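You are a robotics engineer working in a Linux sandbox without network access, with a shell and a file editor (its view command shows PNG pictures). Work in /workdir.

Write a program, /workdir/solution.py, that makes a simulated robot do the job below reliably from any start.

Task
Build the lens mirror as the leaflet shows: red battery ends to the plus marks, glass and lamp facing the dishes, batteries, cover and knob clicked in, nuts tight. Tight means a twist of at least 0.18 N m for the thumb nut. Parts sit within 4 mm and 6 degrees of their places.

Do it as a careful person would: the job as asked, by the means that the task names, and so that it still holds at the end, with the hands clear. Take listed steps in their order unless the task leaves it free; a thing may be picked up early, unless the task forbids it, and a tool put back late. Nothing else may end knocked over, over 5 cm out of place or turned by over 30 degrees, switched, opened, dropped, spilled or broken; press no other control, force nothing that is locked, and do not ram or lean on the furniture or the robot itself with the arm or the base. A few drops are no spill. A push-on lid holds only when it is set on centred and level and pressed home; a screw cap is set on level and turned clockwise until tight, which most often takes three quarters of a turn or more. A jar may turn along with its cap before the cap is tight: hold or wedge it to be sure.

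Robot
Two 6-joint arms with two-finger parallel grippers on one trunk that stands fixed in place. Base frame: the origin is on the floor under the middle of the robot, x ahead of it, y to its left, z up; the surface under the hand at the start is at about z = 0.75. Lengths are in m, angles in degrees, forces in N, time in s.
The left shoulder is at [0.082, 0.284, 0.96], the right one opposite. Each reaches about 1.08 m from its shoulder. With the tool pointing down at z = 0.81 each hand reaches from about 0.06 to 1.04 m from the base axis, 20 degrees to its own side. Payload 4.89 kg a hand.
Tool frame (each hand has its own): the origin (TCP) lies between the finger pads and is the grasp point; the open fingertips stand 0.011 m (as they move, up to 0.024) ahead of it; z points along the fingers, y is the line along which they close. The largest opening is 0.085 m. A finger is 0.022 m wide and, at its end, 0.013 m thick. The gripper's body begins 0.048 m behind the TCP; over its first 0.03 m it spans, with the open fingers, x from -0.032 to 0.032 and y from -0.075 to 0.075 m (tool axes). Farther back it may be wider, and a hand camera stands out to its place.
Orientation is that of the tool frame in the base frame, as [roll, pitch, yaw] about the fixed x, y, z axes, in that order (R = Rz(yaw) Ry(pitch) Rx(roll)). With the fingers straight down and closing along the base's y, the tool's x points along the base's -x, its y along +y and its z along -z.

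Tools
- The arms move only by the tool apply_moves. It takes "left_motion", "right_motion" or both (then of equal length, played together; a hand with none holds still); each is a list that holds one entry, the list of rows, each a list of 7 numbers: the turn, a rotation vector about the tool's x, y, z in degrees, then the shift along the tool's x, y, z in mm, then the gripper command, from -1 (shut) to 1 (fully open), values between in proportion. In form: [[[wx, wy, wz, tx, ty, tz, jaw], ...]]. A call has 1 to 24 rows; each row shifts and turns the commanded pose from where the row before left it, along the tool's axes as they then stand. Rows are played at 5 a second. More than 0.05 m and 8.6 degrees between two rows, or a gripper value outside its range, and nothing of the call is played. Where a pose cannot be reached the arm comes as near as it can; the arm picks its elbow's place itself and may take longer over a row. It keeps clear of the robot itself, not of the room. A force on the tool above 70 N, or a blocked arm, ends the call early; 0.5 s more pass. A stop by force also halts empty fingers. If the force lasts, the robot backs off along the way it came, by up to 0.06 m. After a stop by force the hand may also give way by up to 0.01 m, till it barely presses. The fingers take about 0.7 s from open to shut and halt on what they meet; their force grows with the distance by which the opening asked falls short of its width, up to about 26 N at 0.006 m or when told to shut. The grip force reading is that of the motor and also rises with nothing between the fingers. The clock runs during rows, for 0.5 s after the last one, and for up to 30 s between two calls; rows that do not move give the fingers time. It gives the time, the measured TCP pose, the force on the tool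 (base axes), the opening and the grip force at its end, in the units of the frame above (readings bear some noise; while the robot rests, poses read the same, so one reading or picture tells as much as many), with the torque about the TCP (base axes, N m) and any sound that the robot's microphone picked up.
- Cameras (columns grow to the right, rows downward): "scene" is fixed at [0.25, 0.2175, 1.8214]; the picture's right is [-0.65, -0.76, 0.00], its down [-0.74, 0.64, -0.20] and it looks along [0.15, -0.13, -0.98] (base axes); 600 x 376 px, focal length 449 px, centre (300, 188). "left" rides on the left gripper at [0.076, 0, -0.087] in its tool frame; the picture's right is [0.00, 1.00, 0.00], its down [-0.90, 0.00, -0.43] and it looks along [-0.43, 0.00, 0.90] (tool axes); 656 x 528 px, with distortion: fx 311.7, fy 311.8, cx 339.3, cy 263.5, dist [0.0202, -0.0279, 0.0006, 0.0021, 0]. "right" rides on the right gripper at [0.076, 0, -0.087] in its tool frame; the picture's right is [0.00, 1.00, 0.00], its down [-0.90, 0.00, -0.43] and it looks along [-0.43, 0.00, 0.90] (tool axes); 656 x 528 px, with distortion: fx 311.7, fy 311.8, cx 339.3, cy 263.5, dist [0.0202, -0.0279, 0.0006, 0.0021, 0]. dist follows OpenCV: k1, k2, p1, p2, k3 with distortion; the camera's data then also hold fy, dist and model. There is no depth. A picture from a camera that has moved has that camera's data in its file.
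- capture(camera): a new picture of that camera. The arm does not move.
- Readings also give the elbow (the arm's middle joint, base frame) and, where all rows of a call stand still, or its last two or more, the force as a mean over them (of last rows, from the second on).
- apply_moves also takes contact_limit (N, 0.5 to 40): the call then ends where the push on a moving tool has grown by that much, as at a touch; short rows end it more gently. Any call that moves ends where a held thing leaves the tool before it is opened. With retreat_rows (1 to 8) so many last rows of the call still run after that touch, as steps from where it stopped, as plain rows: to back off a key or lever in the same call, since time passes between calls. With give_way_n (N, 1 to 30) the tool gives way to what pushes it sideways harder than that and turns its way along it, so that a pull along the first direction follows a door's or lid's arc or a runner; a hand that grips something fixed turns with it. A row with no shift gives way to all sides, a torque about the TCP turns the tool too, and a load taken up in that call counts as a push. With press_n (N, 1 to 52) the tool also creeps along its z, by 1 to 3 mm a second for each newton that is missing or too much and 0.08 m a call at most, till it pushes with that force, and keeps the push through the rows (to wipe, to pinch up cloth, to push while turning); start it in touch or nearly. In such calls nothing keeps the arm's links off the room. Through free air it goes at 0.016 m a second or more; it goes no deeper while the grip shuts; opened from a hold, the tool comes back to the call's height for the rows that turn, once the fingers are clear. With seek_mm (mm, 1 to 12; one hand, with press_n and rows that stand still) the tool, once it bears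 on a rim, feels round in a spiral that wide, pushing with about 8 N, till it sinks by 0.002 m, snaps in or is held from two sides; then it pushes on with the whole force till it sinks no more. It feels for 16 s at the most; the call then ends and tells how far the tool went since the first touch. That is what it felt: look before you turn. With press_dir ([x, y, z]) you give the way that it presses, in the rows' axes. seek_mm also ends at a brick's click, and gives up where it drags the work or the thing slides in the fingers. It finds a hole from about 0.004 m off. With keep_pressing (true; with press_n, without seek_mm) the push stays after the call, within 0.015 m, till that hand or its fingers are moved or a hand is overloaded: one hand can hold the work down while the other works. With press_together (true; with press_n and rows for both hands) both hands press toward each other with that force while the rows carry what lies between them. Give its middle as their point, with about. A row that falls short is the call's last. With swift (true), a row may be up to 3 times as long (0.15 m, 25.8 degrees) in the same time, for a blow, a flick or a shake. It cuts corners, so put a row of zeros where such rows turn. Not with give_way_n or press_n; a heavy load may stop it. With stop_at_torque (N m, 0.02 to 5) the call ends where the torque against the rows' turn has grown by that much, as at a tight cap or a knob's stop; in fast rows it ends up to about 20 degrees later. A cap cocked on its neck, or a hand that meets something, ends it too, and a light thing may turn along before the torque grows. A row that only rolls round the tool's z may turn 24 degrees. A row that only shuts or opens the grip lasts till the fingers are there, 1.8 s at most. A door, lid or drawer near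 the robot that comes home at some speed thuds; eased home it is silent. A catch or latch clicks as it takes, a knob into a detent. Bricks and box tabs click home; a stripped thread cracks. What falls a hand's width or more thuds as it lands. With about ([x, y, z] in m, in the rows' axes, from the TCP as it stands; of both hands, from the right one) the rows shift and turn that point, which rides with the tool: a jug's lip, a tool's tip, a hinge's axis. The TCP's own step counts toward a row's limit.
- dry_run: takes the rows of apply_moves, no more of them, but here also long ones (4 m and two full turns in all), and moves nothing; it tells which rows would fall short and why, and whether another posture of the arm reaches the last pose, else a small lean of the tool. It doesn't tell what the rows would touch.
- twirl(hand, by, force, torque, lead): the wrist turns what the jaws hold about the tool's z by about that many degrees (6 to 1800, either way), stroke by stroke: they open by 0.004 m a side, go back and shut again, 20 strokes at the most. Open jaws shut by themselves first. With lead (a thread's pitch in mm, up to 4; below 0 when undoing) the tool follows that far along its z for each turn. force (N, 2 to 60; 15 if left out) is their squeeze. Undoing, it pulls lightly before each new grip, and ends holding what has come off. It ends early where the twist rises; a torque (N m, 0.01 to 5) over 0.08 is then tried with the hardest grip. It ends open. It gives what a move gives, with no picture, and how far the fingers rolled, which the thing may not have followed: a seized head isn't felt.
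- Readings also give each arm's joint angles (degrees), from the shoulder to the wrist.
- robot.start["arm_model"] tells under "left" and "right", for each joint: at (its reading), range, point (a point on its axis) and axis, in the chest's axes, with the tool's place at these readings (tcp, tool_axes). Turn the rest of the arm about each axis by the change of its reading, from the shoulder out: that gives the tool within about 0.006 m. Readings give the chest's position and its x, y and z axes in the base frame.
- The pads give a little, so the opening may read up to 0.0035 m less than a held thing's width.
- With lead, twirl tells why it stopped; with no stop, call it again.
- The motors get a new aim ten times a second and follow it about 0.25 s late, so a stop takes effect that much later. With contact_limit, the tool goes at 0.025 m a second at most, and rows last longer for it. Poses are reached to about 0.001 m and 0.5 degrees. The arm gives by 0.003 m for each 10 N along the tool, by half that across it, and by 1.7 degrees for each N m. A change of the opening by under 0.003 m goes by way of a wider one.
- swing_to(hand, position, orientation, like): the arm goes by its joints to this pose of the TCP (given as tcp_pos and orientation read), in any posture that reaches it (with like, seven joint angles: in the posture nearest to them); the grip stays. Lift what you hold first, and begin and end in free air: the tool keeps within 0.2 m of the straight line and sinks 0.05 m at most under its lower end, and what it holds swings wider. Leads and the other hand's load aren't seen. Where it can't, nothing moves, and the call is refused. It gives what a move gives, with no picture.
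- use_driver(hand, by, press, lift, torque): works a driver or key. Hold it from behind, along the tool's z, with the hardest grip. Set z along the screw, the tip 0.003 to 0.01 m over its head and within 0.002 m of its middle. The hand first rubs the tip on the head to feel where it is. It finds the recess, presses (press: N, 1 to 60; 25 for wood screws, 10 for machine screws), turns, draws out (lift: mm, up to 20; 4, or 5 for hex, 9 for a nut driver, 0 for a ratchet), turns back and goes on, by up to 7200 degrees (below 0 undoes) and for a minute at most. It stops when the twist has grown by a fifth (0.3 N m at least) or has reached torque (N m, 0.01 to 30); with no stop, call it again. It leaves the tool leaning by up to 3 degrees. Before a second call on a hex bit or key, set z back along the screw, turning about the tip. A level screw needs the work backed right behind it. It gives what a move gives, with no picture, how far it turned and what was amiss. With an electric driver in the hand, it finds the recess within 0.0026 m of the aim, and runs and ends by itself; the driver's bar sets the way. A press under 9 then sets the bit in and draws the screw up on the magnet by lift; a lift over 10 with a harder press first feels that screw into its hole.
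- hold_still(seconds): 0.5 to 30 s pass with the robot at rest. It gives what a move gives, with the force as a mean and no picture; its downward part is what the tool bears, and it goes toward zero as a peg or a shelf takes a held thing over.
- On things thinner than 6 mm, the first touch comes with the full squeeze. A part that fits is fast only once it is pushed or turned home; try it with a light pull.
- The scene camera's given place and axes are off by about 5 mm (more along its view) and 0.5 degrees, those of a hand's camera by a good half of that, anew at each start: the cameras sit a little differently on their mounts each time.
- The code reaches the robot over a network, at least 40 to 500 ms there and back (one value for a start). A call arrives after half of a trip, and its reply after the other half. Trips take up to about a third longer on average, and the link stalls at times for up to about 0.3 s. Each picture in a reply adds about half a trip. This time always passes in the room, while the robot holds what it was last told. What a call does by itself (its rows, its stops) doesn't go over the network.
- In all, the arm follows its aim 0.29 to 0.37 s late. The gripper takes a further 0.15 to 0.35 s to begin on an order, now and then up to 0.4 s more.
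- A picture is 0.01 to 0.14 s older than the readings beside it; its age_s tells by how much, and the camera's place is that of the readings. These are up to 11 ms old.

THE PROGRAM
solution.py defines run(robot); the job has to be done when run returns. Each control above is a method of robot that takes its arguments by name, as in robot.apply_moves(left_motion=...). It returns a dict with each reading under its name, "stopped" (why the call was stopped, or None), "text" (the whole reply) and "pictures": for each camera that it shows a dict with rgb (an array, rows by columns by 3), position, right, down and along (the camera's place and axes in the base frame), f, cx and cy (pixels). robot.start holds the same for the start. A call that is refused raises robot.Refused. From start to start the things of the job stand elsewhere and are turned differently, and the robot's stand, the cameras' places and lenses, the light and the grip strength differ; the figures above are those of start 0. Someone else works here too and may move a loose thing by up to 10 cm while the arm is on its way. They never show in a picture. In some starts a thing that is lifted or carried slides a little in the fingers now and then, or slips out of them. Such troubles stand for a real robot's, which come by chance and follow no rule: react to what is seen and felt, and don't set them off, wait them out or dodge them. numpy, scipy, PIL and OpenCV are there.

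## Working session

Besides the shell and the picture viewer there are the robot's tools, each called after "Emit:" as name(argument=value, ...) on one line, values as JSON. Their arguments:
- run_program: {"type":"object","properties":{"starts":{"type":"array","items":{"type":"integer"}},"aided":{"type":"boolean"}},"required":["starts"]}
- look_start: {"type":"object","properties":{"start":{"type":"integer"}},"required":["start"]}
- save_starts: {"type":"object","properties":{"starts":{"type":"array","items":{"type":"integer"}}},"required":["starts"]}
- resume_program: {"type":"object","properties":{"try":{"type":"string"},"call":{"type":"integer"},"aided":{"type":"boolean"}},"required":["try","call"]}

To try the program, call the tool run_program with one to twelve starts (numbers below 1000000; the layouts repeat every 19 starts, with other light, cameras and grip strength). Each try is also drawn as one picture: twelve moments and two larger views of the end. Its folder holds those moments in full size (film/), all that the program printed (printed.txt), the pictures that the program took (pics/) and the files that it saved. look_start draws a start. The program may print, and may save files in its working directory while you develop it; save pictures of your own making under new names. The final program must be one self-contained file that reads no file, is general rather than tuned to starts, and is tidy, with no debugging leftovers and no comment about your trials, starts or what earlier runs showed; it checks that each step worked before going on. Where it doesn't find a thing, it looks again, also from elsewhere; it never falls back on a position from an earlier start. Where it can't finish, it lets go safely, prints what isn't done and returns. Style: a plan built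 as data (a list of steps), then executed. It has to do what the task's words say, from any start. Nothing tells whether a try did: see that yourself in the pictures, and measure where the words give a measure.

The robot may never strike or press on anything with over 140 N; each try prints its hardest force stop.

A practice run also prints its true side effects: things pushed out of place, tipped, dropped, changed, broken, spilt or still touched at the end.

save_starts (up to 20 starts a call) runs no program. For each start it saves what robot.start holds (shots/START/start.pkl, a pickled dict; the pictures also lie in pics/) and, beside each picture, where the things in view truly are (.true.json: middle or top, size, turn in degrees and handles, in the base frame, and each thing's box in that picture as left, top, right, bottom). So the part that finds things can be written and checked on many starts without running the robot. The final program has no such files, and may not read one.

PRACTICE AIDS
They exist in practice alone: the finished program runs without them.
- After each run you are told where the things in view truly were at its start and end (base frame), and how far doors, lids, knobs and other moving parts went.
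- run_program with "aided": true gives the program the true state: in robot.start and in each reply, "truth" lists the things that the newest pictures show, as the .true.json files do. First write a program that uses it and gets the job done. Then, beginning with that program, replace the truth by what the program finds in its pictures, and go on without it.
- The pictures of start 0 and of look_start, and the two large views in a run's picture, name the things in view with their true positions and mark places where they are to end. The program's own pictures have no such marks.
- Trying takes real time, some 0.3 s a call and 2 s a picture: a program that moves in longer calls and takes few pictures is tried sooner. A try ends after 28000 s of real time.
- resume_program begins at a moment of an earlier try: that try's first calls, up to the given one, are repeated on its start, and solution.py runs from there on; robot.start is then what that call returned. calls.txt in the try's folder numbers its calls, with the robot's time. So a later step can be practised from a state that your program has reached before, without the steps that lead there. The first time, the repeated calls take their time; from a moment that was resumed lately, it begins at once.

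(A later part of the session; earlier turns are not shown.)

```bash
cd /workdir; cat src/g_build.py
```

```text
# ---------------------------------------------------------------------------------------------------------------
# Getting about, and looking
# ---------------------------------------------------------------------------------------------------------------

KIT = {POST: 2, MIRROR: 1, BAR: 1, BLUE_DISH: 1, GREEN_DISH: 1, BATTERY: 3, KNOB: 1, NUT: 2, COVER: 1}
FALLEN = {POST: FALLEN_POST, NUT: NUT_ON_RIM}
FOOT_HEIGHT = 0.75 - TABLE_TOP

# Where the left camera stands (mm) and how its hand is turned (yaw, pitch); the right one mirrors it.
# The first looks are in the base frame, the others in the foot's.
FIRST_LOOKS = [((400, 280, 1230), 0, 12), ((520, 120, 1250), 0, 20), ((380, 100, 1250), 0, 0)]
SURVEY_LOOKS = [((-100, 360, 317), 0, 0), ((170, 360, 317), 0, 25), ((170, 130, 317), 0, 25), ((-100, 130, 317), 0, 0)]
CALIBRATION_LOOKS = [((-120, -44, 215), 20, -5), ((-25, 95, 260), -75, 5), ((75, 65, 260), -140, 5),
                     ((55, -32, 250), -30, 40)]
SEARCH_SPOTS = [np.array([x, y, 0.0]) * MM for y in (0, 170, 340, -170, -340) for x in (180, 30, -120)]


class Scout:
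    """Moves the hands through free air, and keeps track of what stands on the bench."""

    def __init__(self, robot):
        self.arms = [Arm(robot, side) for side in ('left', 'right')]
        self.bench = Bench()
        self.grasp = None

    def travel(self, arm, goal, beyond=None, rest=4):
        """Takes a hand to a goal by a clear way, if there is one from which it could go on to a pose beyond.

        Returns whether it did.
        """
        for other in self.arms:
            if other is not arm and distance(other.pose, other.home) > 0.02:
                self.park(other)
        onward = [goal] if beyond is None else eased(goal, raised(beyond, -8 * MM))
        with contextlib.suppress(OutOfReach):
            for poses in itertools.islice(self.bench.routes(arm, goal, self.grasp), 0, 6, 2):
                if arm.can_follow(poses + onward):
                    arm.glide(poses, rest)
                    return True
        return False

    def park(self, arm):
        for _ in range(4):
            with contextlib.suppress(OutOfReach):
                for poses in self.bench.routes(arm, arm.home):
                    if arm.can_follow(poses + [arm.home]):
                        return arm.glide(poses)
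            if arm.pose[2, 3] < arm.home[2, 3]:
                arm.rise(30 * MM)
        raise Trouble(f'the {arm.side} hand has no clear way back')

    def look_from(self, arm, tools):
        """A list with the picture from the first of some poses that the arm can get to, or with none."""
        for tool in itertools.islice(tools, 12):
            if self.travel(arm, tool, rest=0 if arm.opening < WIDEST else 4):
                arm.set_opening(WIDEST)
                return [arm.capture()]
        return []

    def look_round(self, arm, looks, frame=np.eye(4)):
        """Pictures from those of some camera places that the arm can get to, or near to."""
        views, obstacles = [], self.bench.obstacles()

        def roomy(tool):
            return np.isfinite(self.bench.burden(arm, tool, WIDEST, obstacles))

        for (x, y, z), yaw, pitch in looks:
            camera = turn('z', arm.outward * yaw) @ turn('y', pitch) @ POINTING_DOWN @ arm.mount
            tool = frame @ at(np.array([x, arm.outward * y, z]) * MM, camera) @ inverse(arm.mount)
            tools = (shift(ahead, 0, height) @ tool for ahead in (0.0, 0.05) for height in (0.0, 0.04, 0.08))
            views += self.look_from(arm, filter(roomy, tools))
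        return views

    def look_at(self, arms, points, but=(), count=2):
        """Pictures of some points from different sides, by the first of some arms that has room to take them."""
        others = [solid for part in self.bench.parts if part not in but for solid in part.solids()]
        views = []
        for arm in arms:
            for _ in range(count - len(views)):
                views += self.look_from(arm, self.bench.viewpoints(arm, points, others + self.bench.leaflet, views))
        return views

    def look_about(self, spot):
        """Pictures of the ground round a spot."""
        points = np.array([*spot[:2], ground(spot)]) + np.array([[-50, -50, 0], [0, 0, 10], [50, 50, 0]]) * MM
        return self.look_at(sorted(self.arms, key=lambda arm: -arm.outward * spot[1]), points, count=3)

    def calibrate_on(self, arm, views):
        """Calibrates an arm on its views. If the foot then misses their edges, it is found anew for a second try."""
        arm.align()
        blockers, foot = self.bench.blockers(), np.eye(4)
        for _ in range(2):
            arm.frame, arm.camera_error = calibrate(inverse(foot) @ arm.frame, views, blockers)
            for view in views:
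                view.place(arm.frame, arm.camera_error)
            if fit(FOOT, np.eye(4), views, blockers, np.zeros(6), (1.5,)).share > 0.7:
                return
            foot = find_foot(views)
            if foot is None:
                break
        raise Trouble(f'the {arm.side} camera does not make out the foot')

    def get_bearings(self):
        """Finds the foot, calibrates both cameras on it, and finds the leaflet and the parts."""
        base = shift(-0.47, 0, -FOOT_HEIGHT)
        for arm in self.arms:
            arm.frame = base
            arm.go_to(raised(arm.pose, max(0.0, 1.12 - arm.reading[2, 3])))
        views = {arm: [] for arm in self.arms}
        for look in FIRST_LOOKS:
            for arm in self.arms[::-1]:
                views[arm] += self.look_round(arm, [look], base)
            foot = find_foot(sum(views.values(), []))
            if foot is not None:
                break
        else:
            raise Trouble('the foot is not to be seen')
        self.bench.parts = [Part(kind, rack) for kind in KIT for rack in kind.racks]
        for arm in self.arms:
            arm.frame = inverse(foot) @ base
        overview = []
        for arm in self.arms:
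            views[arm] += self.look_round(arm, SURVEY_LOOKS)
            overview += views[arm]
            views[arm] += self.look_round(arm, CALIBRATION_LOOKS)
            self.calibrate_on(arm, views[arm])
        self.bench.parts, self.bench.leaflet = [], [find_leaflet(overview) or LEAFLET_AT_NEAREST]
        self.take_stock(sum(views.values(), []))

    def refit(self, part, views, doubt, reaches=(6, 3, 2, 1.5), pivot=None, guess=np.eye(4)):
        """Fits a part anew, beginning from its pose as changed by a guess."""
        if part.kind is MIRROR and len(views) == 1:
            # A hand over the mirror sees it edge on, and so does not see how it is turned about its own axis.
            doubt = (*doubt[:3], 0, *doubt[4:])
        blockers = self.bench.blockers(part) + FOOT_SOLIDS
        return fit(part.kind, guess @ part.pose, views, blockers, doubt, reaches, pivot)

    def take_stock(self, views):
        """Corrects the loose parts by some pictures, strikes out those that are gone, and searches for missing ones."""
        bench = self.bench
        for part in [part for part in bench.parts if not part.built]:
            found = self.refit(part, views, (2, 2, 1, 2, 2, 2), (4, 2.5, 1.5))
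            if np.count_nonzero(found.seen > 30) > 1:
                if found.share > 0.7:
                    part.pose = found.pose
                elif found.share < 0.25:
                    bench.lose(part)
        for kind in KIT if views else ():
            self.search_for(kind, views)

    def search_for(self, kind, views):
        """Adds the missing parts of a kind that some pictures show. One that has gone astray may have fallen over."""
        bench = self.bench
        known = [part for part in bench.parts if part.kind.proper is kind]
        stances = [kind] + ([FALLEN[kind]] if kind in FALLEN and kind in bench.astray else [])
        finds = [(found.score * (1.5 if stance is kind else 1), Part(stance, found.pose))
                 for stance in stances if len(known) < KIT[kind]
                 for found in find_parts(stance, views, bench.blockers(), KIT[kind] - len(known), bench.places(stance))]
        for _, part in sorted(finds, key=lambda find: -find[0]):
            if len(known) < KIT[kind] and not any(map(part.overlaps, known)):
                # A nut that seems to have sunk into the ground by the height of its collar lies on its head.
                if part.kind is NUT and part.pose[2, 3] < ground(part.pose[:3, 3]) + 4.8 * MM:
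                    part.kind = NUT_ON_HEAD
                known.append(part)
                bench.parts.append(part)
                bench.astray.pop(kind, None)

    def searches(self, kind):
        """Sets of new pictures in which a part may show: where one last was, from high up, and spot by spot."""
        if kind in self.bench.astray:
            yield self.look_about(self.bench.astray[kind].middle())
        yield [view for arm in self.arms for view in self.look_round(arm, SURVEY_LOOKS)]
        yield from map(self.look_about, SEARCH_SPOTS)

    def locate(self, kind):
        """The loose parts of a kind. They are looked for if one has gone astray, or if none is known."""
        if kind in self.bench.astray or not self.bench.loose(kind):
            for views in self.searches(kind):
                self.take_stock(views)
                if kind not in self.bench.astray and self.bench.loose(kind):
                    break
        self.bench.astray.pop(kind, None)
        if not self.bench.loose(kind):
            raise Missing(f'no {kind.name} is to be seen')
        return self.bench.loose(kind)

    def look_closely(self, arm, parts, count):
        points = np.vstack([carry(part.pose, part.kind.skin[::9]) for part in parts])
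        views = self.look_at(sorted(self.arms, key=lambda other: other is not arm), points, parts, count)
        if not views:
            raise Trouble('the hands have no room to look')
        return views

    def inspect(self, arm, parts):
        """Looks at parts from two sides and fits them anew. Returns those that are not to be made out.

        The first of them may also sit somewhat higher or lower than it is thought to.
        """
        views, unclear = self.look_closely(arm, parts, 2), []
        for part in parts:
            doubt = (0.3, 0.3, 2, 2, 2, 2) if part.kind is POST else (2, 2, 2, 2, 2, 2)
            heights = (0, -6, 6) if part is parts[0] else (0,)
            found = likeliest([self.refit(part, views, doubt, guess=place(0, 0, height)) for height in heights])
            if found.share > 0.4:
                part.pose = found.pose
            else:
                unclear.append(part)
        return unclear


# ---------------------------------------------------------------------------------------------------------------
# Taking, carrying and putting down
# ---------------------------------------------------------------------------------------------------------------

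class Handler(Scout):
    """Handles one part at a time: that of `grasp`."""

    def approach(self, parts, seats):
        """Brings a hand over one of some parts. Returns the grasp, and whether it can put it into one of the seats."""
        for aims in (seats, ()):
            tried = []
            for grasp in self.bench.grasps(self.arms, parts, aims):
                arm, goal = grasp.arm, grasp.part.pose @ grasp.hold
                if not any(side == arm.side and distance(goal, other) < 0.03 and apart(goal, other) < 10
                           for side, other in tried):
                    tried.append((arm.side, goal))
                    arm.set_opening(grasp.opening)
                    if self.travel(arm, grasp.part.pose @ raised(grasp.hold, APPROACH), goal):
                        return grasp, bool(aims)
        self.nudge(parts[0])
        raise Trouble(f'the fingers had no room at the {parts[0].kind.name}')

    def nudge(self, part):
        """Gently pushes a part that the fingers cannot get round, if it is there. It then has to be found again."""
        gone = self.inspect(self.arms[int(part.middle()[1] < 0)], [part])
        for arm, first, last in () if gone else itertools.islice(self.bench.nudges(self.arms, part), 0, 60, 5):
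            arm.set_opening(0.0)
            if self.travel(arm, raised(first, 30 * MM), first):
                self.bench.failures.append((arm.side, first))
                if not arm.feel(first, 4, 3 * MM):
                    arm.feel(last, 6, 2 * MM)
                arm.rise(APPROACH)
                break
        self.bench.lose(part)

    def pick_up(self, grasp):
        """With the hand over a part: sees that it still lies there, grips it and lifts it."""
        arm, part = grasp.arm, grasp.part
        found = self.refit(part, [arm.capture()], (2, 2, 1, 3, 3, 3))
        if found.share < 0.45 or distance(found.pose, part.pose) > 4 * MM:
            self.bench.lose(part)
            raise Trouble(f'the {part.kind.name} is no longer where it was')
        part.pose = found.pose
        goal = part.pose @ grasp.hold
        try:
            arm.settle(part.pose @ raised(grasp.hold, APPROACH - 5 * MM))
            if arm.feel(goal, 6, 4 * MM) and distance(arm.pose, goal) > 3 * MM:
                raise Trouble(f'the fingers met something on their way to the {part.kind.name}')
            arm.settle(goal)
            miss = (inverse(goal) @ arm.pose)[:3, 3]
            grasp.hold = grasp.hold @ shift(miss[0], 0, miss[2])
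            arm.set_opening(0.0)
            if not grasp.firm() or arm.rise(30 * MM) or not grasp.firm():
                raise Trouble(f'the {part.kind.name} did not come up with the fingers')
        except Trouble:
            self.bench.failures.append((arm.side, goal))
            self.bench.lose(part)
            arm.set_opening(grasp.opening)
            arm.rise(APPROACH)
            raise
        self.grasp = grasp

    def fetch(self, kind, seats):
        """Takes a part so that it can go into one of some seats; where that cannot be, it is first laid elsewhere.

        A part that has fallen over is righted first, and one that has fallen on the foot is taken before others.
        """
        for _ in range(7):
            parts = self.locate(kind)
            fallen = [part for part in parts if part.kind.righted]
            on_foot = [part for part in parts if (ground(part.kind.corners(part.pose)) > BOARD_TOP).any()]
            aims = self.bench.free_spots(fallen[0], righting=True) if fallen else seats
            grasp, suits = self.approach(fallen[:1] or on_foot or parts, aims)
            self.pick_up(grasp)
            if not suits:
                self.lay_aside()
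            elif fallen:
                self.stand_up()
            else:
                return
        raise Trouble(f'the {kind.name} cannot be held as it has to be')

    def check_held(self):
        if not self.grasp.firm():
            raise Trouble(f'the {self.grasp.part.kind.name} slipped from the fingers')
< truncated lines 296-443 >
..._TORQUE, LEAST_NUT_TORQUE, LAST_STROKE = 1.0 * MM, 0.3, 0.2, 60
TRIES = 7


@dataclass(eq=False)
class Step:
    """A step of the leaflet: a part of a kind goes into its seat, in the foot's frame.

    put: the way in which the held part is put there.
    entry: how high over the seat (mm) the part first meets what guides it.
    push: the force (N) that presses it home; none for a part that only has to be let down.
    clicks: whether it clicks in.
    slack: how high over the seat (mm) it may come to rest in the fingers and still count as in.
    release: how high over the seat (mm) the fingers let go of it.
    on_posts: whether its seat goes with the tops of the posts.
    fasten: what is done to it once the fingers have let go.
    """
    name: str
    kind: Kind
    seat: np.ndarray
    put: Callable
    entry: float
    push: float = 0.0
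    clicks: bool = False
    slack: float = 2.0
    release: float = 0.0
    on_posts: bool = False
    fasten: Callable = None

    def met_by(self, part, lift=0.0, most_miss=4.0, most_angle=6.0):
        """Whether a part is near enough (mm, degrees) to this seat, or to a height (mm) over it."""
        kind = self.kind
        axes = [2] if kind.twins is SPINS else [0] if kind.rolls else [0, 2]
        angle = min(max(angle_between(part.pose[:3, axis], (self.seat @ twin)[:3, axis]) for axis in axes)
                    for twin in kind.twins)
        miss = np.linalg.norm(part.middle() - Part(kind, raised(self.seat, lift * MM)).middle())
        return part.kind is kind and miss < most_miss * MM and angle < most_angle

    def begun_by(self, part):
        """Whether a part that nobody has put there lies in this seat, and at most has to be made fast."""
        return self.met_by(part, 3, 6, 15) if self.fasten else self.met_by(part) and not self.clicks


class Builder(Handler):
    """Carries out the steps of a plan. `placed` holds the part that has been put in for each of them so far."""

    def __init__(self, robot, plan):
        super().__init__(robot)
        self.plan, self.placed, self.done = plan, {}, []
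        self.worker = self.arms[0]

    def guides(self):
        """The parts that show where the posts' studs are: the lamp bar once it lies on them, else the posts."""
        bars, posts = ([part for part in self.placed.values() if part.kind is kind] for kind in (BAR, POST))
        return bars or posts

    def seats(self, step, height=0.0):
        """The poses in which a part is right for a step, or a height (mm) over them."""
        seat = step.seat
        if step.on_posts:
            studs = [stud for part in self.guides() for stud in carry(part.pose, STUDS[part.kind])]
            studs.sort(key=lambda stud: stud[1])
            middle = studs[int(seat[1, 3] > 0)] if step.kind is NUT else np.mean(studs, 0)
            across = studs[1] - studs[0]
            seat = at((*middle[:2], seat[2, 3]), turned(np.arctan2(-across[0], across[1]) * UP) @ seat)
        return [raised(seat, height * MM) @ twin for twin in step.kind.twins]

    # -- Putting the held part in ------------------------------------------------------------------------------

    def lay_on(self, step):
        """For a battery: it is laid on its clips."""
        hover = (step.entry + 3) * MM
        self.hold_over(self.seats(step), hover, step.release * MM)
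        self.worker.lower(hover - 4 * MM, 3, 2 * MM)
        self.check_held()

    def push_in(self, step):
        """Lowers the part into its seat and presses it home; where it bears on a rim, it feels for the way in."""
        arm, hover = self.worker, (step.entry + 3) * MM
        seat = self.hold_over(self.seats(step, step.release), hover)

        def home():
            return self.height_over(seat) < step.slack * MM and (not step.clicks or 'snap' in arm.sounds)

        for _ in range(3):
            arm.sounds = ''
            if not arm.lower(9 * MM, 2.5, 1 * MM) and hover > 7 * MM:
                arm.lower(self.height_over(seat) + 2 * MM, 4, 2 * MM)
            self.check_held()
            if step.push or self.height_over(seat) < hover - 9 * MM:
                arm.press(step.push or 5)
            if step.push and not home():
                arm.press(step.push, seek_mm=3)
            self.check_held()
            if home():
                return self.count_as_in(seat)
            arm.rise(hover + 2 * MM - self.height_over(seat))
            self.line_up(seat, hover)
        raise Trouble(f'the {step.kind.name} does not go in')

    def stand_in(self, step):
        """For a part that has play in its seat: it is set straight once it is in."""
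        self.push_in(step)
        upright = step.seat @ self.grasp.hold
        self.worker.go_to(at((*upright[:2, 3], self.worker.pose[2, 3]), upright), rest=2)

    def dab_on(self, step):
        """For a nut, which would drag its stud along if it felt for the way in.

        It is first let down beside its bore, to feel how high the stud's tip is. Then it is let down at the aim,
        and further and further round it, until it sinks below that height.
        """
        arm, hover = self.worker, (step.entry + 3) * MM
        seat, heights = self.hold_over(self.seats(step, step.release), hover), []
        for dab in DABS:
            arm.settle(dab @ raised(seat, hover) @ self.grasp.hold)
            arm.lower(14 * MM, 2.5, 1 * MM)
            arm.press(step.push)
            self.check_held()
            heights.append(self.height_over(seat))
            if 2.5 * MM < max(heights) - heights[-1] < 7 * MM:
                return self.count_as_in(seat)
            if heights[-1] < -8 * MM:
                break
            hover = max(heights) + 4 * MM
            arm.rise(hover - heights[-1])
        raise Trouble('the nut does not go on its stud')

    # -- Making it fast ----------------------------------------------------------------------------------------

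    def reach_over(self, tools, opening):
        """Brings the working hand, or else the other, over the roomiest of some poses. Returns that pose."""
        obstacles = self.bench.obstacles()
        for arm in sorted(self.arms, key=lambda arm: arm is not self.worker):
            options = (([self.bench.burden(arm, raised(tool, 25 * MM), opening, obstacles)], tool) for tool in tools)
            for tool in cheapest_first(options):
                arm.set_opening(opening)
                if self.travel(arm, raised(tool, 25 * MM), tool):
                    self.worker = arm
                    return tool
        raise Trouble('the fingers have no room')

    def press_in(self, step, part):
        """Presses a battery into its clips with the shut fingers."""
        part.pose = raised(step.seat, 5 * MM)
        top = raised(step.seat, 7 * MM + tip_reach(0.0))
        tool = self.reach_over([top @ turn('z', yaw) @ POINTING_DOWN for yaw in (90, -90)], 0.0)
        arm = self.worker
        arm.sounds = ''
        arm.settle(raised(tool, 18 * MM))
        arm.lower(20 * MM, 6, 2 * MM)
        arm.press(step.push)
        if 'snap' not in arm.sounds:
            arm.press(2 * step.push)
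        height = (arm.pose - tool)[2, 3]
        arm.rise(30 * MM)
        if 'snap' not in arm.sounds and height > 1.5 * MM:
            self.take_back(step)
            raise Trouble('the battery did not click in')
        part.pose = step.seat

    def centre_on(self, nut, back=0):
        """Sets the open fingers round a nut, turned back by an angle, where a picture shows it: the posts have play."""
        arm, grip = self.worker, NUT.grips[0]
        found = self.refit(nut, [arm.capture()], (4, 4, 0.3, 1, 1, 0), (10, 6, 3, 2, 1.5))
        if found.share > 0.4:
            nut.pose = at(found.pose[:3, 3], np.eye(4))
        middle = raised(nut.pose, grip.tips * MM + tip_reach(grip.width * MM))
        tool = middle @ turn('z', heading(arm.pose @ POINTING_DOWN) + back) @ POINTING_DOWN
        arm.go_to(at((*tool[:2, 3], arm.pose[2, 3]), tool))
        if distance(arm.pose, tool) > 5 * MM and arm.feel(tool, 6, 3 * MM) and distance(arm.pose, tool) > 3 * MM:
            arm.rise(30 * MM)
            raise Trouble('the fingers met something on their way to the nut')
        arm.settle(tool)

    def tighten(self, nut, opening):
        """Turns a nut on with the hardest grip until it is tight or the fingers slip. Returns the twist it took."""
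        arm = self.worker
        arm.set_opening(opening)
        cramped = arm.joints_for(arm.pose @ turn('z', LAST_STROKE), arm.joints) is None
        self.centre_on(nut, LAST_STROKE * cramped)
        arm.set_opening(0.0)
        twist = arm.wring(LAST_STROKE, NUT_TORQUE)
        arm.set_opening(opening)
        return twist

    def screw_down(self, step, nut):
        """Turns a nut down its stud, and feels whether it gets tight."""
        nut.pose = at(nut.pose[:3, 3], np.eye(4))
        top, opening = raised(nut.pose, tip_reach(NUT.grips[0].width * MM)), (NUT.grips[0].width + 12) * MM
        self.reach_over([top @ spin @ POINTING_DOWN for spin in SPINS], opening)
        arm = self.worker
        for _ in range(6):
            self.centre_on(nut)
            rolled, stopped = arm.twirl(720, NUT_PITCH, NUT_TORQUE)
            nut.pose = raised(nut.pose, -min(NUT_PITCH * rolled / 360, (nut.pose - step.seat)[2, 3]))
            missed = arm.gap < opening / 2
            if stopped or missed:
                break
        twist = 0.0 if missed else self.tighten(nut, opening)
        arm.rise(30 * MM)
        if twist < LEAST_NUT_TORQUE:
            self.check(step)
            raise Trouble('the nut does not get tight')

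    # -- Following the plan ------------------------------------------------------------------------------------

    def take_back(self, step):
        """Counts the part of a step as loose again, and as lying nobody knows quite where."""
        self.bench.lose(self.placed.pop(step))

    def check(self, step):
        """Looks whether the part of a step sits right, and where the studs are by now."""
        part = self.placed[step]
        if part in self.inspect(self.worker, [part] + [guide for guide in self.guides() if guide is not part]):
            self.take_back(step)
            raise Trouble(f'the {part.kind.name} is not to be seen in its seat')
        if not step.met_by(part):
            if not (step.clicks or step.begun_by(part)):
                self.placed.pop(step).built = False
            raise Trouble(f'the {part.kind.name} does not sit right')

    def find_for(self, kind):
        """Finds the loose parts of a kind. One that has slipped into an empty seat counts as put there."""
        steps = [step for step in self.plan if step.kind is kind and step not in self.placed]
        self.bench.seats = {kind: [self.seats(step, 3 if step.fasten else 0)[0] for step in steps]}
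        for part, step in itertools.product(self.locate(kind), steps):
            if step.begun_by(part):
                self.placed[step], part.built = part, True

    def carry_out(self, step):
        """One attempt at a step; a part that is in its seat already stays there."""
        if step not in self.placed:
            self.find_for(step.kind)
        if step not in self.placed:
            self.fetch(step.kind, self.seats(step, step.release))
            self.worker = self.grasp.arm
            step.put(self, step)
            self.placed[step] = self.grasp.part
            self.grasp.part.built = True
            self.let_go()
        if step.fasten:
            step.fasten(self, step, self.placed[step])
        self.check(step)

    def persist_in(self, step):
        """Attempts a step until it has worked. Returns whether it has."""
        for _ in range(TRIES):
            try:
                self.carry_out(step)
                return True
            except Trouble as trouble:
                print(f'  {step.name}: {trouble}')
                self.recover()
                if isinstance(trouble, Missing):
                    break
        return False

    def follow_plan(self):
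        """Carries out the steps in their order. After one that fails, only those for the same kind of part go on."""
        for _, steps in itertools.groupby(self.plan, key=lambda step: step.kind):
            failed = False
            for step in steps:
                if self.persist_in(step):
                    self.done.append(step)
                    print(f'done: {step.name}')
                else:
                    failed = True
            if failed:
                return

    def review(self):
        """Looks once more at the parts that are not covered. One that is seen out of place no longer counts as done."""
        steps = [step for step in self.done if step.kind not in (BATTERY, POST)]
        unclear = self.inspect(self.worker, [self.placed[step] for step in steps]) if steps else []
        for step in steps:
            if self.placed[step] not in unclear and not step.met_by(self.placed[step]):
                self.done.remove(step)

    def stand_back(self):
        """Puts down whatever is still held, and takes both hands out of the way."""
        for action in (self.recover, *(functools.partial(self.park, arm) for arm in self.arms)):
            try:
                action()
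            except Trouble as trouble:
                print(trouble)


def battery_step(name, y):
    return Step(name, BATTERY, place(35, y, -12.5), Builder.lay_on, 20, push=12, release=18.5, fasten=Builder.press_in)


def nut_step(name, y):
    return Step(name, NUT, place(-4, y, 163.2), Builder.dab_on, 5, push=5, release=6, on_posts=True,
                fasten=Builder.screw_down)


PLAN = [
    battery_step('middle battery', 0),
    battery_step('left battery', 22),
    battery_step('right battery', -22),
    Step('battery cover', COVER, place(35, 0, -2), Builder.push_in, 2.5, push=14, clicks=True, slack=5),
    Step('dimmer knob', KNOB, place(-42, 0, 8.3), Builder.push_in, 9.5, push=14, clicks=True, slack=5),
    Step('blue dish', BLUE_DISH, place(-42, 48, 2.2), Builder.push_in, 6, push=6),
    Step('green dish', GREEN_DISH, place(-42, -48, 2.2), Builder.push_in, 6, push=6),
    Step('right post', POST, place(-4, -72, -20, 180), Builder.stand_in, 20, push=8, slack=10),
    Step('left post', POST, place(-4, 72, -20), Builder.stand_in, 20, push=8, slack=10),
    Step('mirror', MIRROR, place(-4, 0, 76.2), Builder.stand_in, 78, slack=8, on_posts=True),
    Step('lamp bar', BAR, place(-4, 0, 149.2), Builder.stand_in, 25, on_posts=True),
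    nut_step('right nut', -76),
    nut_step('left nut', 76),
]


def run(robot):
    builder = Builder(robot, PLAN)
    try:
        builder.get_bearings()
        builder.follow_plan()
        builder.review()
    except Trouble as trouble:
        print(trouble)
    builder.stand_back()
    left = [step.name for step in PLAN if step not in builder.done]
    print(f'not done: {", ".join(left)}' if left else 'the lens mirror is built')
```

```bash
cd /workdir; sed -n 290,447p src/g_build.py
```

```text
                return
        raise Trouble(f'the {kind.name} cannot be held as it has to be')

    def check_held(self):
        if not self.grasp.firm():
            raise Trouble(f'the {self.grasp.part.kind.name} slipped from the fingers')

    def fit_held(self, part, view):
        """Fits a part between the pads. It may have slid down, and if that does not explain the picture, swung.

        The further it has slid, the more play it has.
        """
        closing = view.tool[:3, 1]
        level = unit(np.cross(closing, UP))
        middle = carry(view.tool, (tip_reach(view.gap) - 8 * MM) * UP)
        pads = with_axes(middle, [level, closing, np.cross(level, closing)])
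        overlap = (part.kind.corners(part.pose)[:, 2].max() - pads[2, 3]) / MM + 8
        fits = [self.refit(part, [view], (1.5, 0.3, 0.5, 0.4, 1.5, 0.7), (4, 2.5, 1.5), pads)]
        tall = overlap > 25
        for swings in ((0,), (10, -10, 20, -20, 30, -30, 40, -40)[:8 if tall else 4]):
            for swing, drop in itertools.product(swings, np.arange(0, min(overlap - 4, 37), 6)):
                guess, play = pads @ turn('y', swing) @ inverse(pads) @ place(0, 0, -drop), 1 if drop < 30 else 3
                doubt = (2.5, 0.3 * play, 6, 0.4 * play, 12, 0.7 * play)
                fits.append(self.refit(part, [view], doubt, (12, 8, 5, 3, 2, 1.5), pads, guess))
            found = likeliest(fits)
            if found.share > (0.75 if tall and found is not fits[0] else 0.6):
                break
        return found

    def measure_hold(self):
        """Takes a picture to see where the foot is and how the part sits in the fingers. Returns how far it slid."""
        self.check_held()
        arm, part, load = self.grasp.arm, self.grasp.part, self.grasp.load
        view = arm.capture()
        part.pose = view.tool @ inverse(self.grasp.hold)
        found = self.fit_held(part, view)
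        if found.share < 0.35:
            raise Trouble(f'the {part.kind.name} is not to be made out in the fingers')
        part.pose = found.pose
        self.grasp.hold = inverse(part.pose) @ view.tool
        foot = fit(FOOT, np.eye(4), [view], self.bench.blockers(), (0.7, 0.7, 0.1, 0, 0, 0.3), (4, 2.5, 1.5))
        if foot.share > 0.7 and foot.matched.sum() > 80:
            arm.frame = inverse(foot.pose) @ arm.frame
        return np.linalg.norm(self.grasp.load - load, axis=1).max()

    def keep_low(self, goal):
        """Carries the held part to beside a high goal before it is raised, so that it would not fall far on the way."""
        arm = self.grasp.arm
        if carry(goal, self.grasp.load)[:, 2].min() > 80 * MM > carry(arm.pose, self.grasp.load)[:, 2].min():
            any(self.travel(arm, tool, rest=0) for tool in itertools.islice(self.bench.hoists(self.grasp, goal), 3))

    def carry_over(self, seats, height, release):
        """Carries the held part to a height over the best of some seats. Returns that seat."""
        grasp = self.grasp
        for seat in itertools.islice(self.bench.good_seats(grasp, seats, release), 12):
            goal = raised(seat, height) @ grasp.hold
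            self.keep_low(goal)
            if self.travel(grasp.arm, goal, raised(seat, release) @ grasp.hold):
                return seat
        raise Trouble(f'the {grasp.part.kind.name} sits awkwardly in the fingers')

    def line_up(self, seat, height):
        """Holds the part exactly at a height over a seat, as it is seen to sit in the fingers."""
        grasp, arm, aim = self.grasp, self.grasp.arm, raised(seat, height)
        for tolerance in (1.2, 2, 3, 4):
            blocked = distance(arm.pose, aim @ grasp.hold) > 5 * MM and arm.feel(aim @ grasp.hold, 8, 4 * MM)
            if blocked:
                arm.rise(15 * MM)
            else:
                arm.settle(aim @ grasp.hold)
            if self.measure_hold() < tolerance * MM and not blocked:
                return arm.settle(aim @ grasp.hold)
        raise Trouble(f'the {grasp.part.kind.name} cannot be lined up')

    def hold_over(self, seats, height, release=0.0):
        """Carries the held part to a height over the best of some seats, lined up with it. Returns that seat."""
        for _ in range(3):
            seat = self.carry_over(seats, height + 15 * MM + self.grasp.leeway, release)
            if self.measure_hold() < 6 * MM and list(self.bench.good_seats(self.grasp, [seat], release)):
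                break
        self.line_up(seat, height)
        return seat

    def height_over(self, seat):
        return (self.grasp.arm.pose @ inverse(self.grasp.hold) - seat)[2, 3]

    def count_as_in(self, seat):
        """Corrects the height at which the part is thought to be held, once it is felt to rest in a seat."""
        self.grasp.hold = raised(self.grasp.hold, self.height_over(seat))

    def let_go(self, spare=0.0):
        """Opens the fingers, with some room to spare, and draws them clear of the part. Returns the part."""
        grasp, self.grasp = self.grasp, None
        arm, part = grasp.arm, grasp.part
        part.pose = arm.pose @ inverse(grasp.hold)
        arm.set_opening(grasp.let_go + spare)
        one_finger_under = abs(arm.pose[2, 1]) > 0.4
        if one_finger_under:
            arm.feel(arm.pose @ shift(z=-30 * MM), 12, 5 * MM)
        arm.rise(max(part.kind.corners(part.pose)[:, 2].max() + 40 * MM - arm.pose[2, 3], 20 * MM))
        return part

    def put_down(self, righting=False):
        """Sets the held part down where there is room round it, or into a rack. Returns the part."""
        arm, part = self.grasp.arm, self.grasp.part
        depth = (28 if part.kind.racks else 10) * MM
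        spots = self.bench.free_spots(part, righting) if righting else self.bench.handy_spots(self.arms, part)
        spot = self.hold_over(spots, depth)
        arm.lower(depth + 3 * MM, 3, 2 * MM)
        if part.kind.racks and self.height_over(spot) > 5 * MM:
            arm.press(8, seek_mm=4)
        return self.let_go(10 * MM)

    def lay_aside(self):
        arm = self.grasp.arm
        for part in self.inspect(arm, [self.put_down()]):
            self.bench.lose(part)

    def stand_up(self):
        """Sets a fallen part down the right way up, and looks how it stands. The fingers tell a post's sides apart."""
        arm, (kind, stance) = self.grasp.arm, self.grasp.part.kind.righted
        roll = turn('z', 90 if kind is POST and arm.gap > 18.9 * MM else 0)
        part = self.put_down(righting=True)
        part.kind, part.pose = kind, part.pose @ inverse(stance) @ roll
        views = self.look_closely(arm, [part], 3)
        self.bench.lose(part)
        self.take_stock(views)

    def recover(self):
        """After trouble: puts down a part that is still held, or notes one that has fallen."""
        if self.grasp and self.grasp.firm():
            try:
                self.lay_aside()
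            except Trouble as trouble:
                print(f'  {trouble}')
        if self.grasp and self.grasp.firm():
            self.grasp.arm.lower(0.25, 3, 3 * MM)
            self.bench.lose(self.let_go())
        if self.grasp:
            grasp, self.grasp = self.grasp, None
            grasp.part.pose = grasp.arm.pose @ inverse(grasp.hold)
            self.bench.lose(grasp.part)
            grasp.arm.set_opening(grasp.let_go)
            grasp.arm.rise(30 * MM)


# ---------------------------------------------------------------------------------------------------------------
# Building
# ---------------------------------------------------------------------------------------------------------------

STUDS = {POST: np.array([[0, 4, 187]]) * MM, BAR: np.array([[0, -76, 0], [0, 76, 0]]) * MM}
DABS = [place(5, 0, 0), np.eye(4)] + [shift(*reach * MM * spin[:2, 0])
                                      for reach, spins in ((1.8, SPINS[::4]), (3.2, SPINS[2::4])) for spin in spins]
NUT_PITCH, NUT_TORQUE, LEAST_NUT_TORQUE, LAST_STROKE = 1.0 * MM, 0.3, 0.2, 60
TRIES = 7


@dataclass(eq=False)
```

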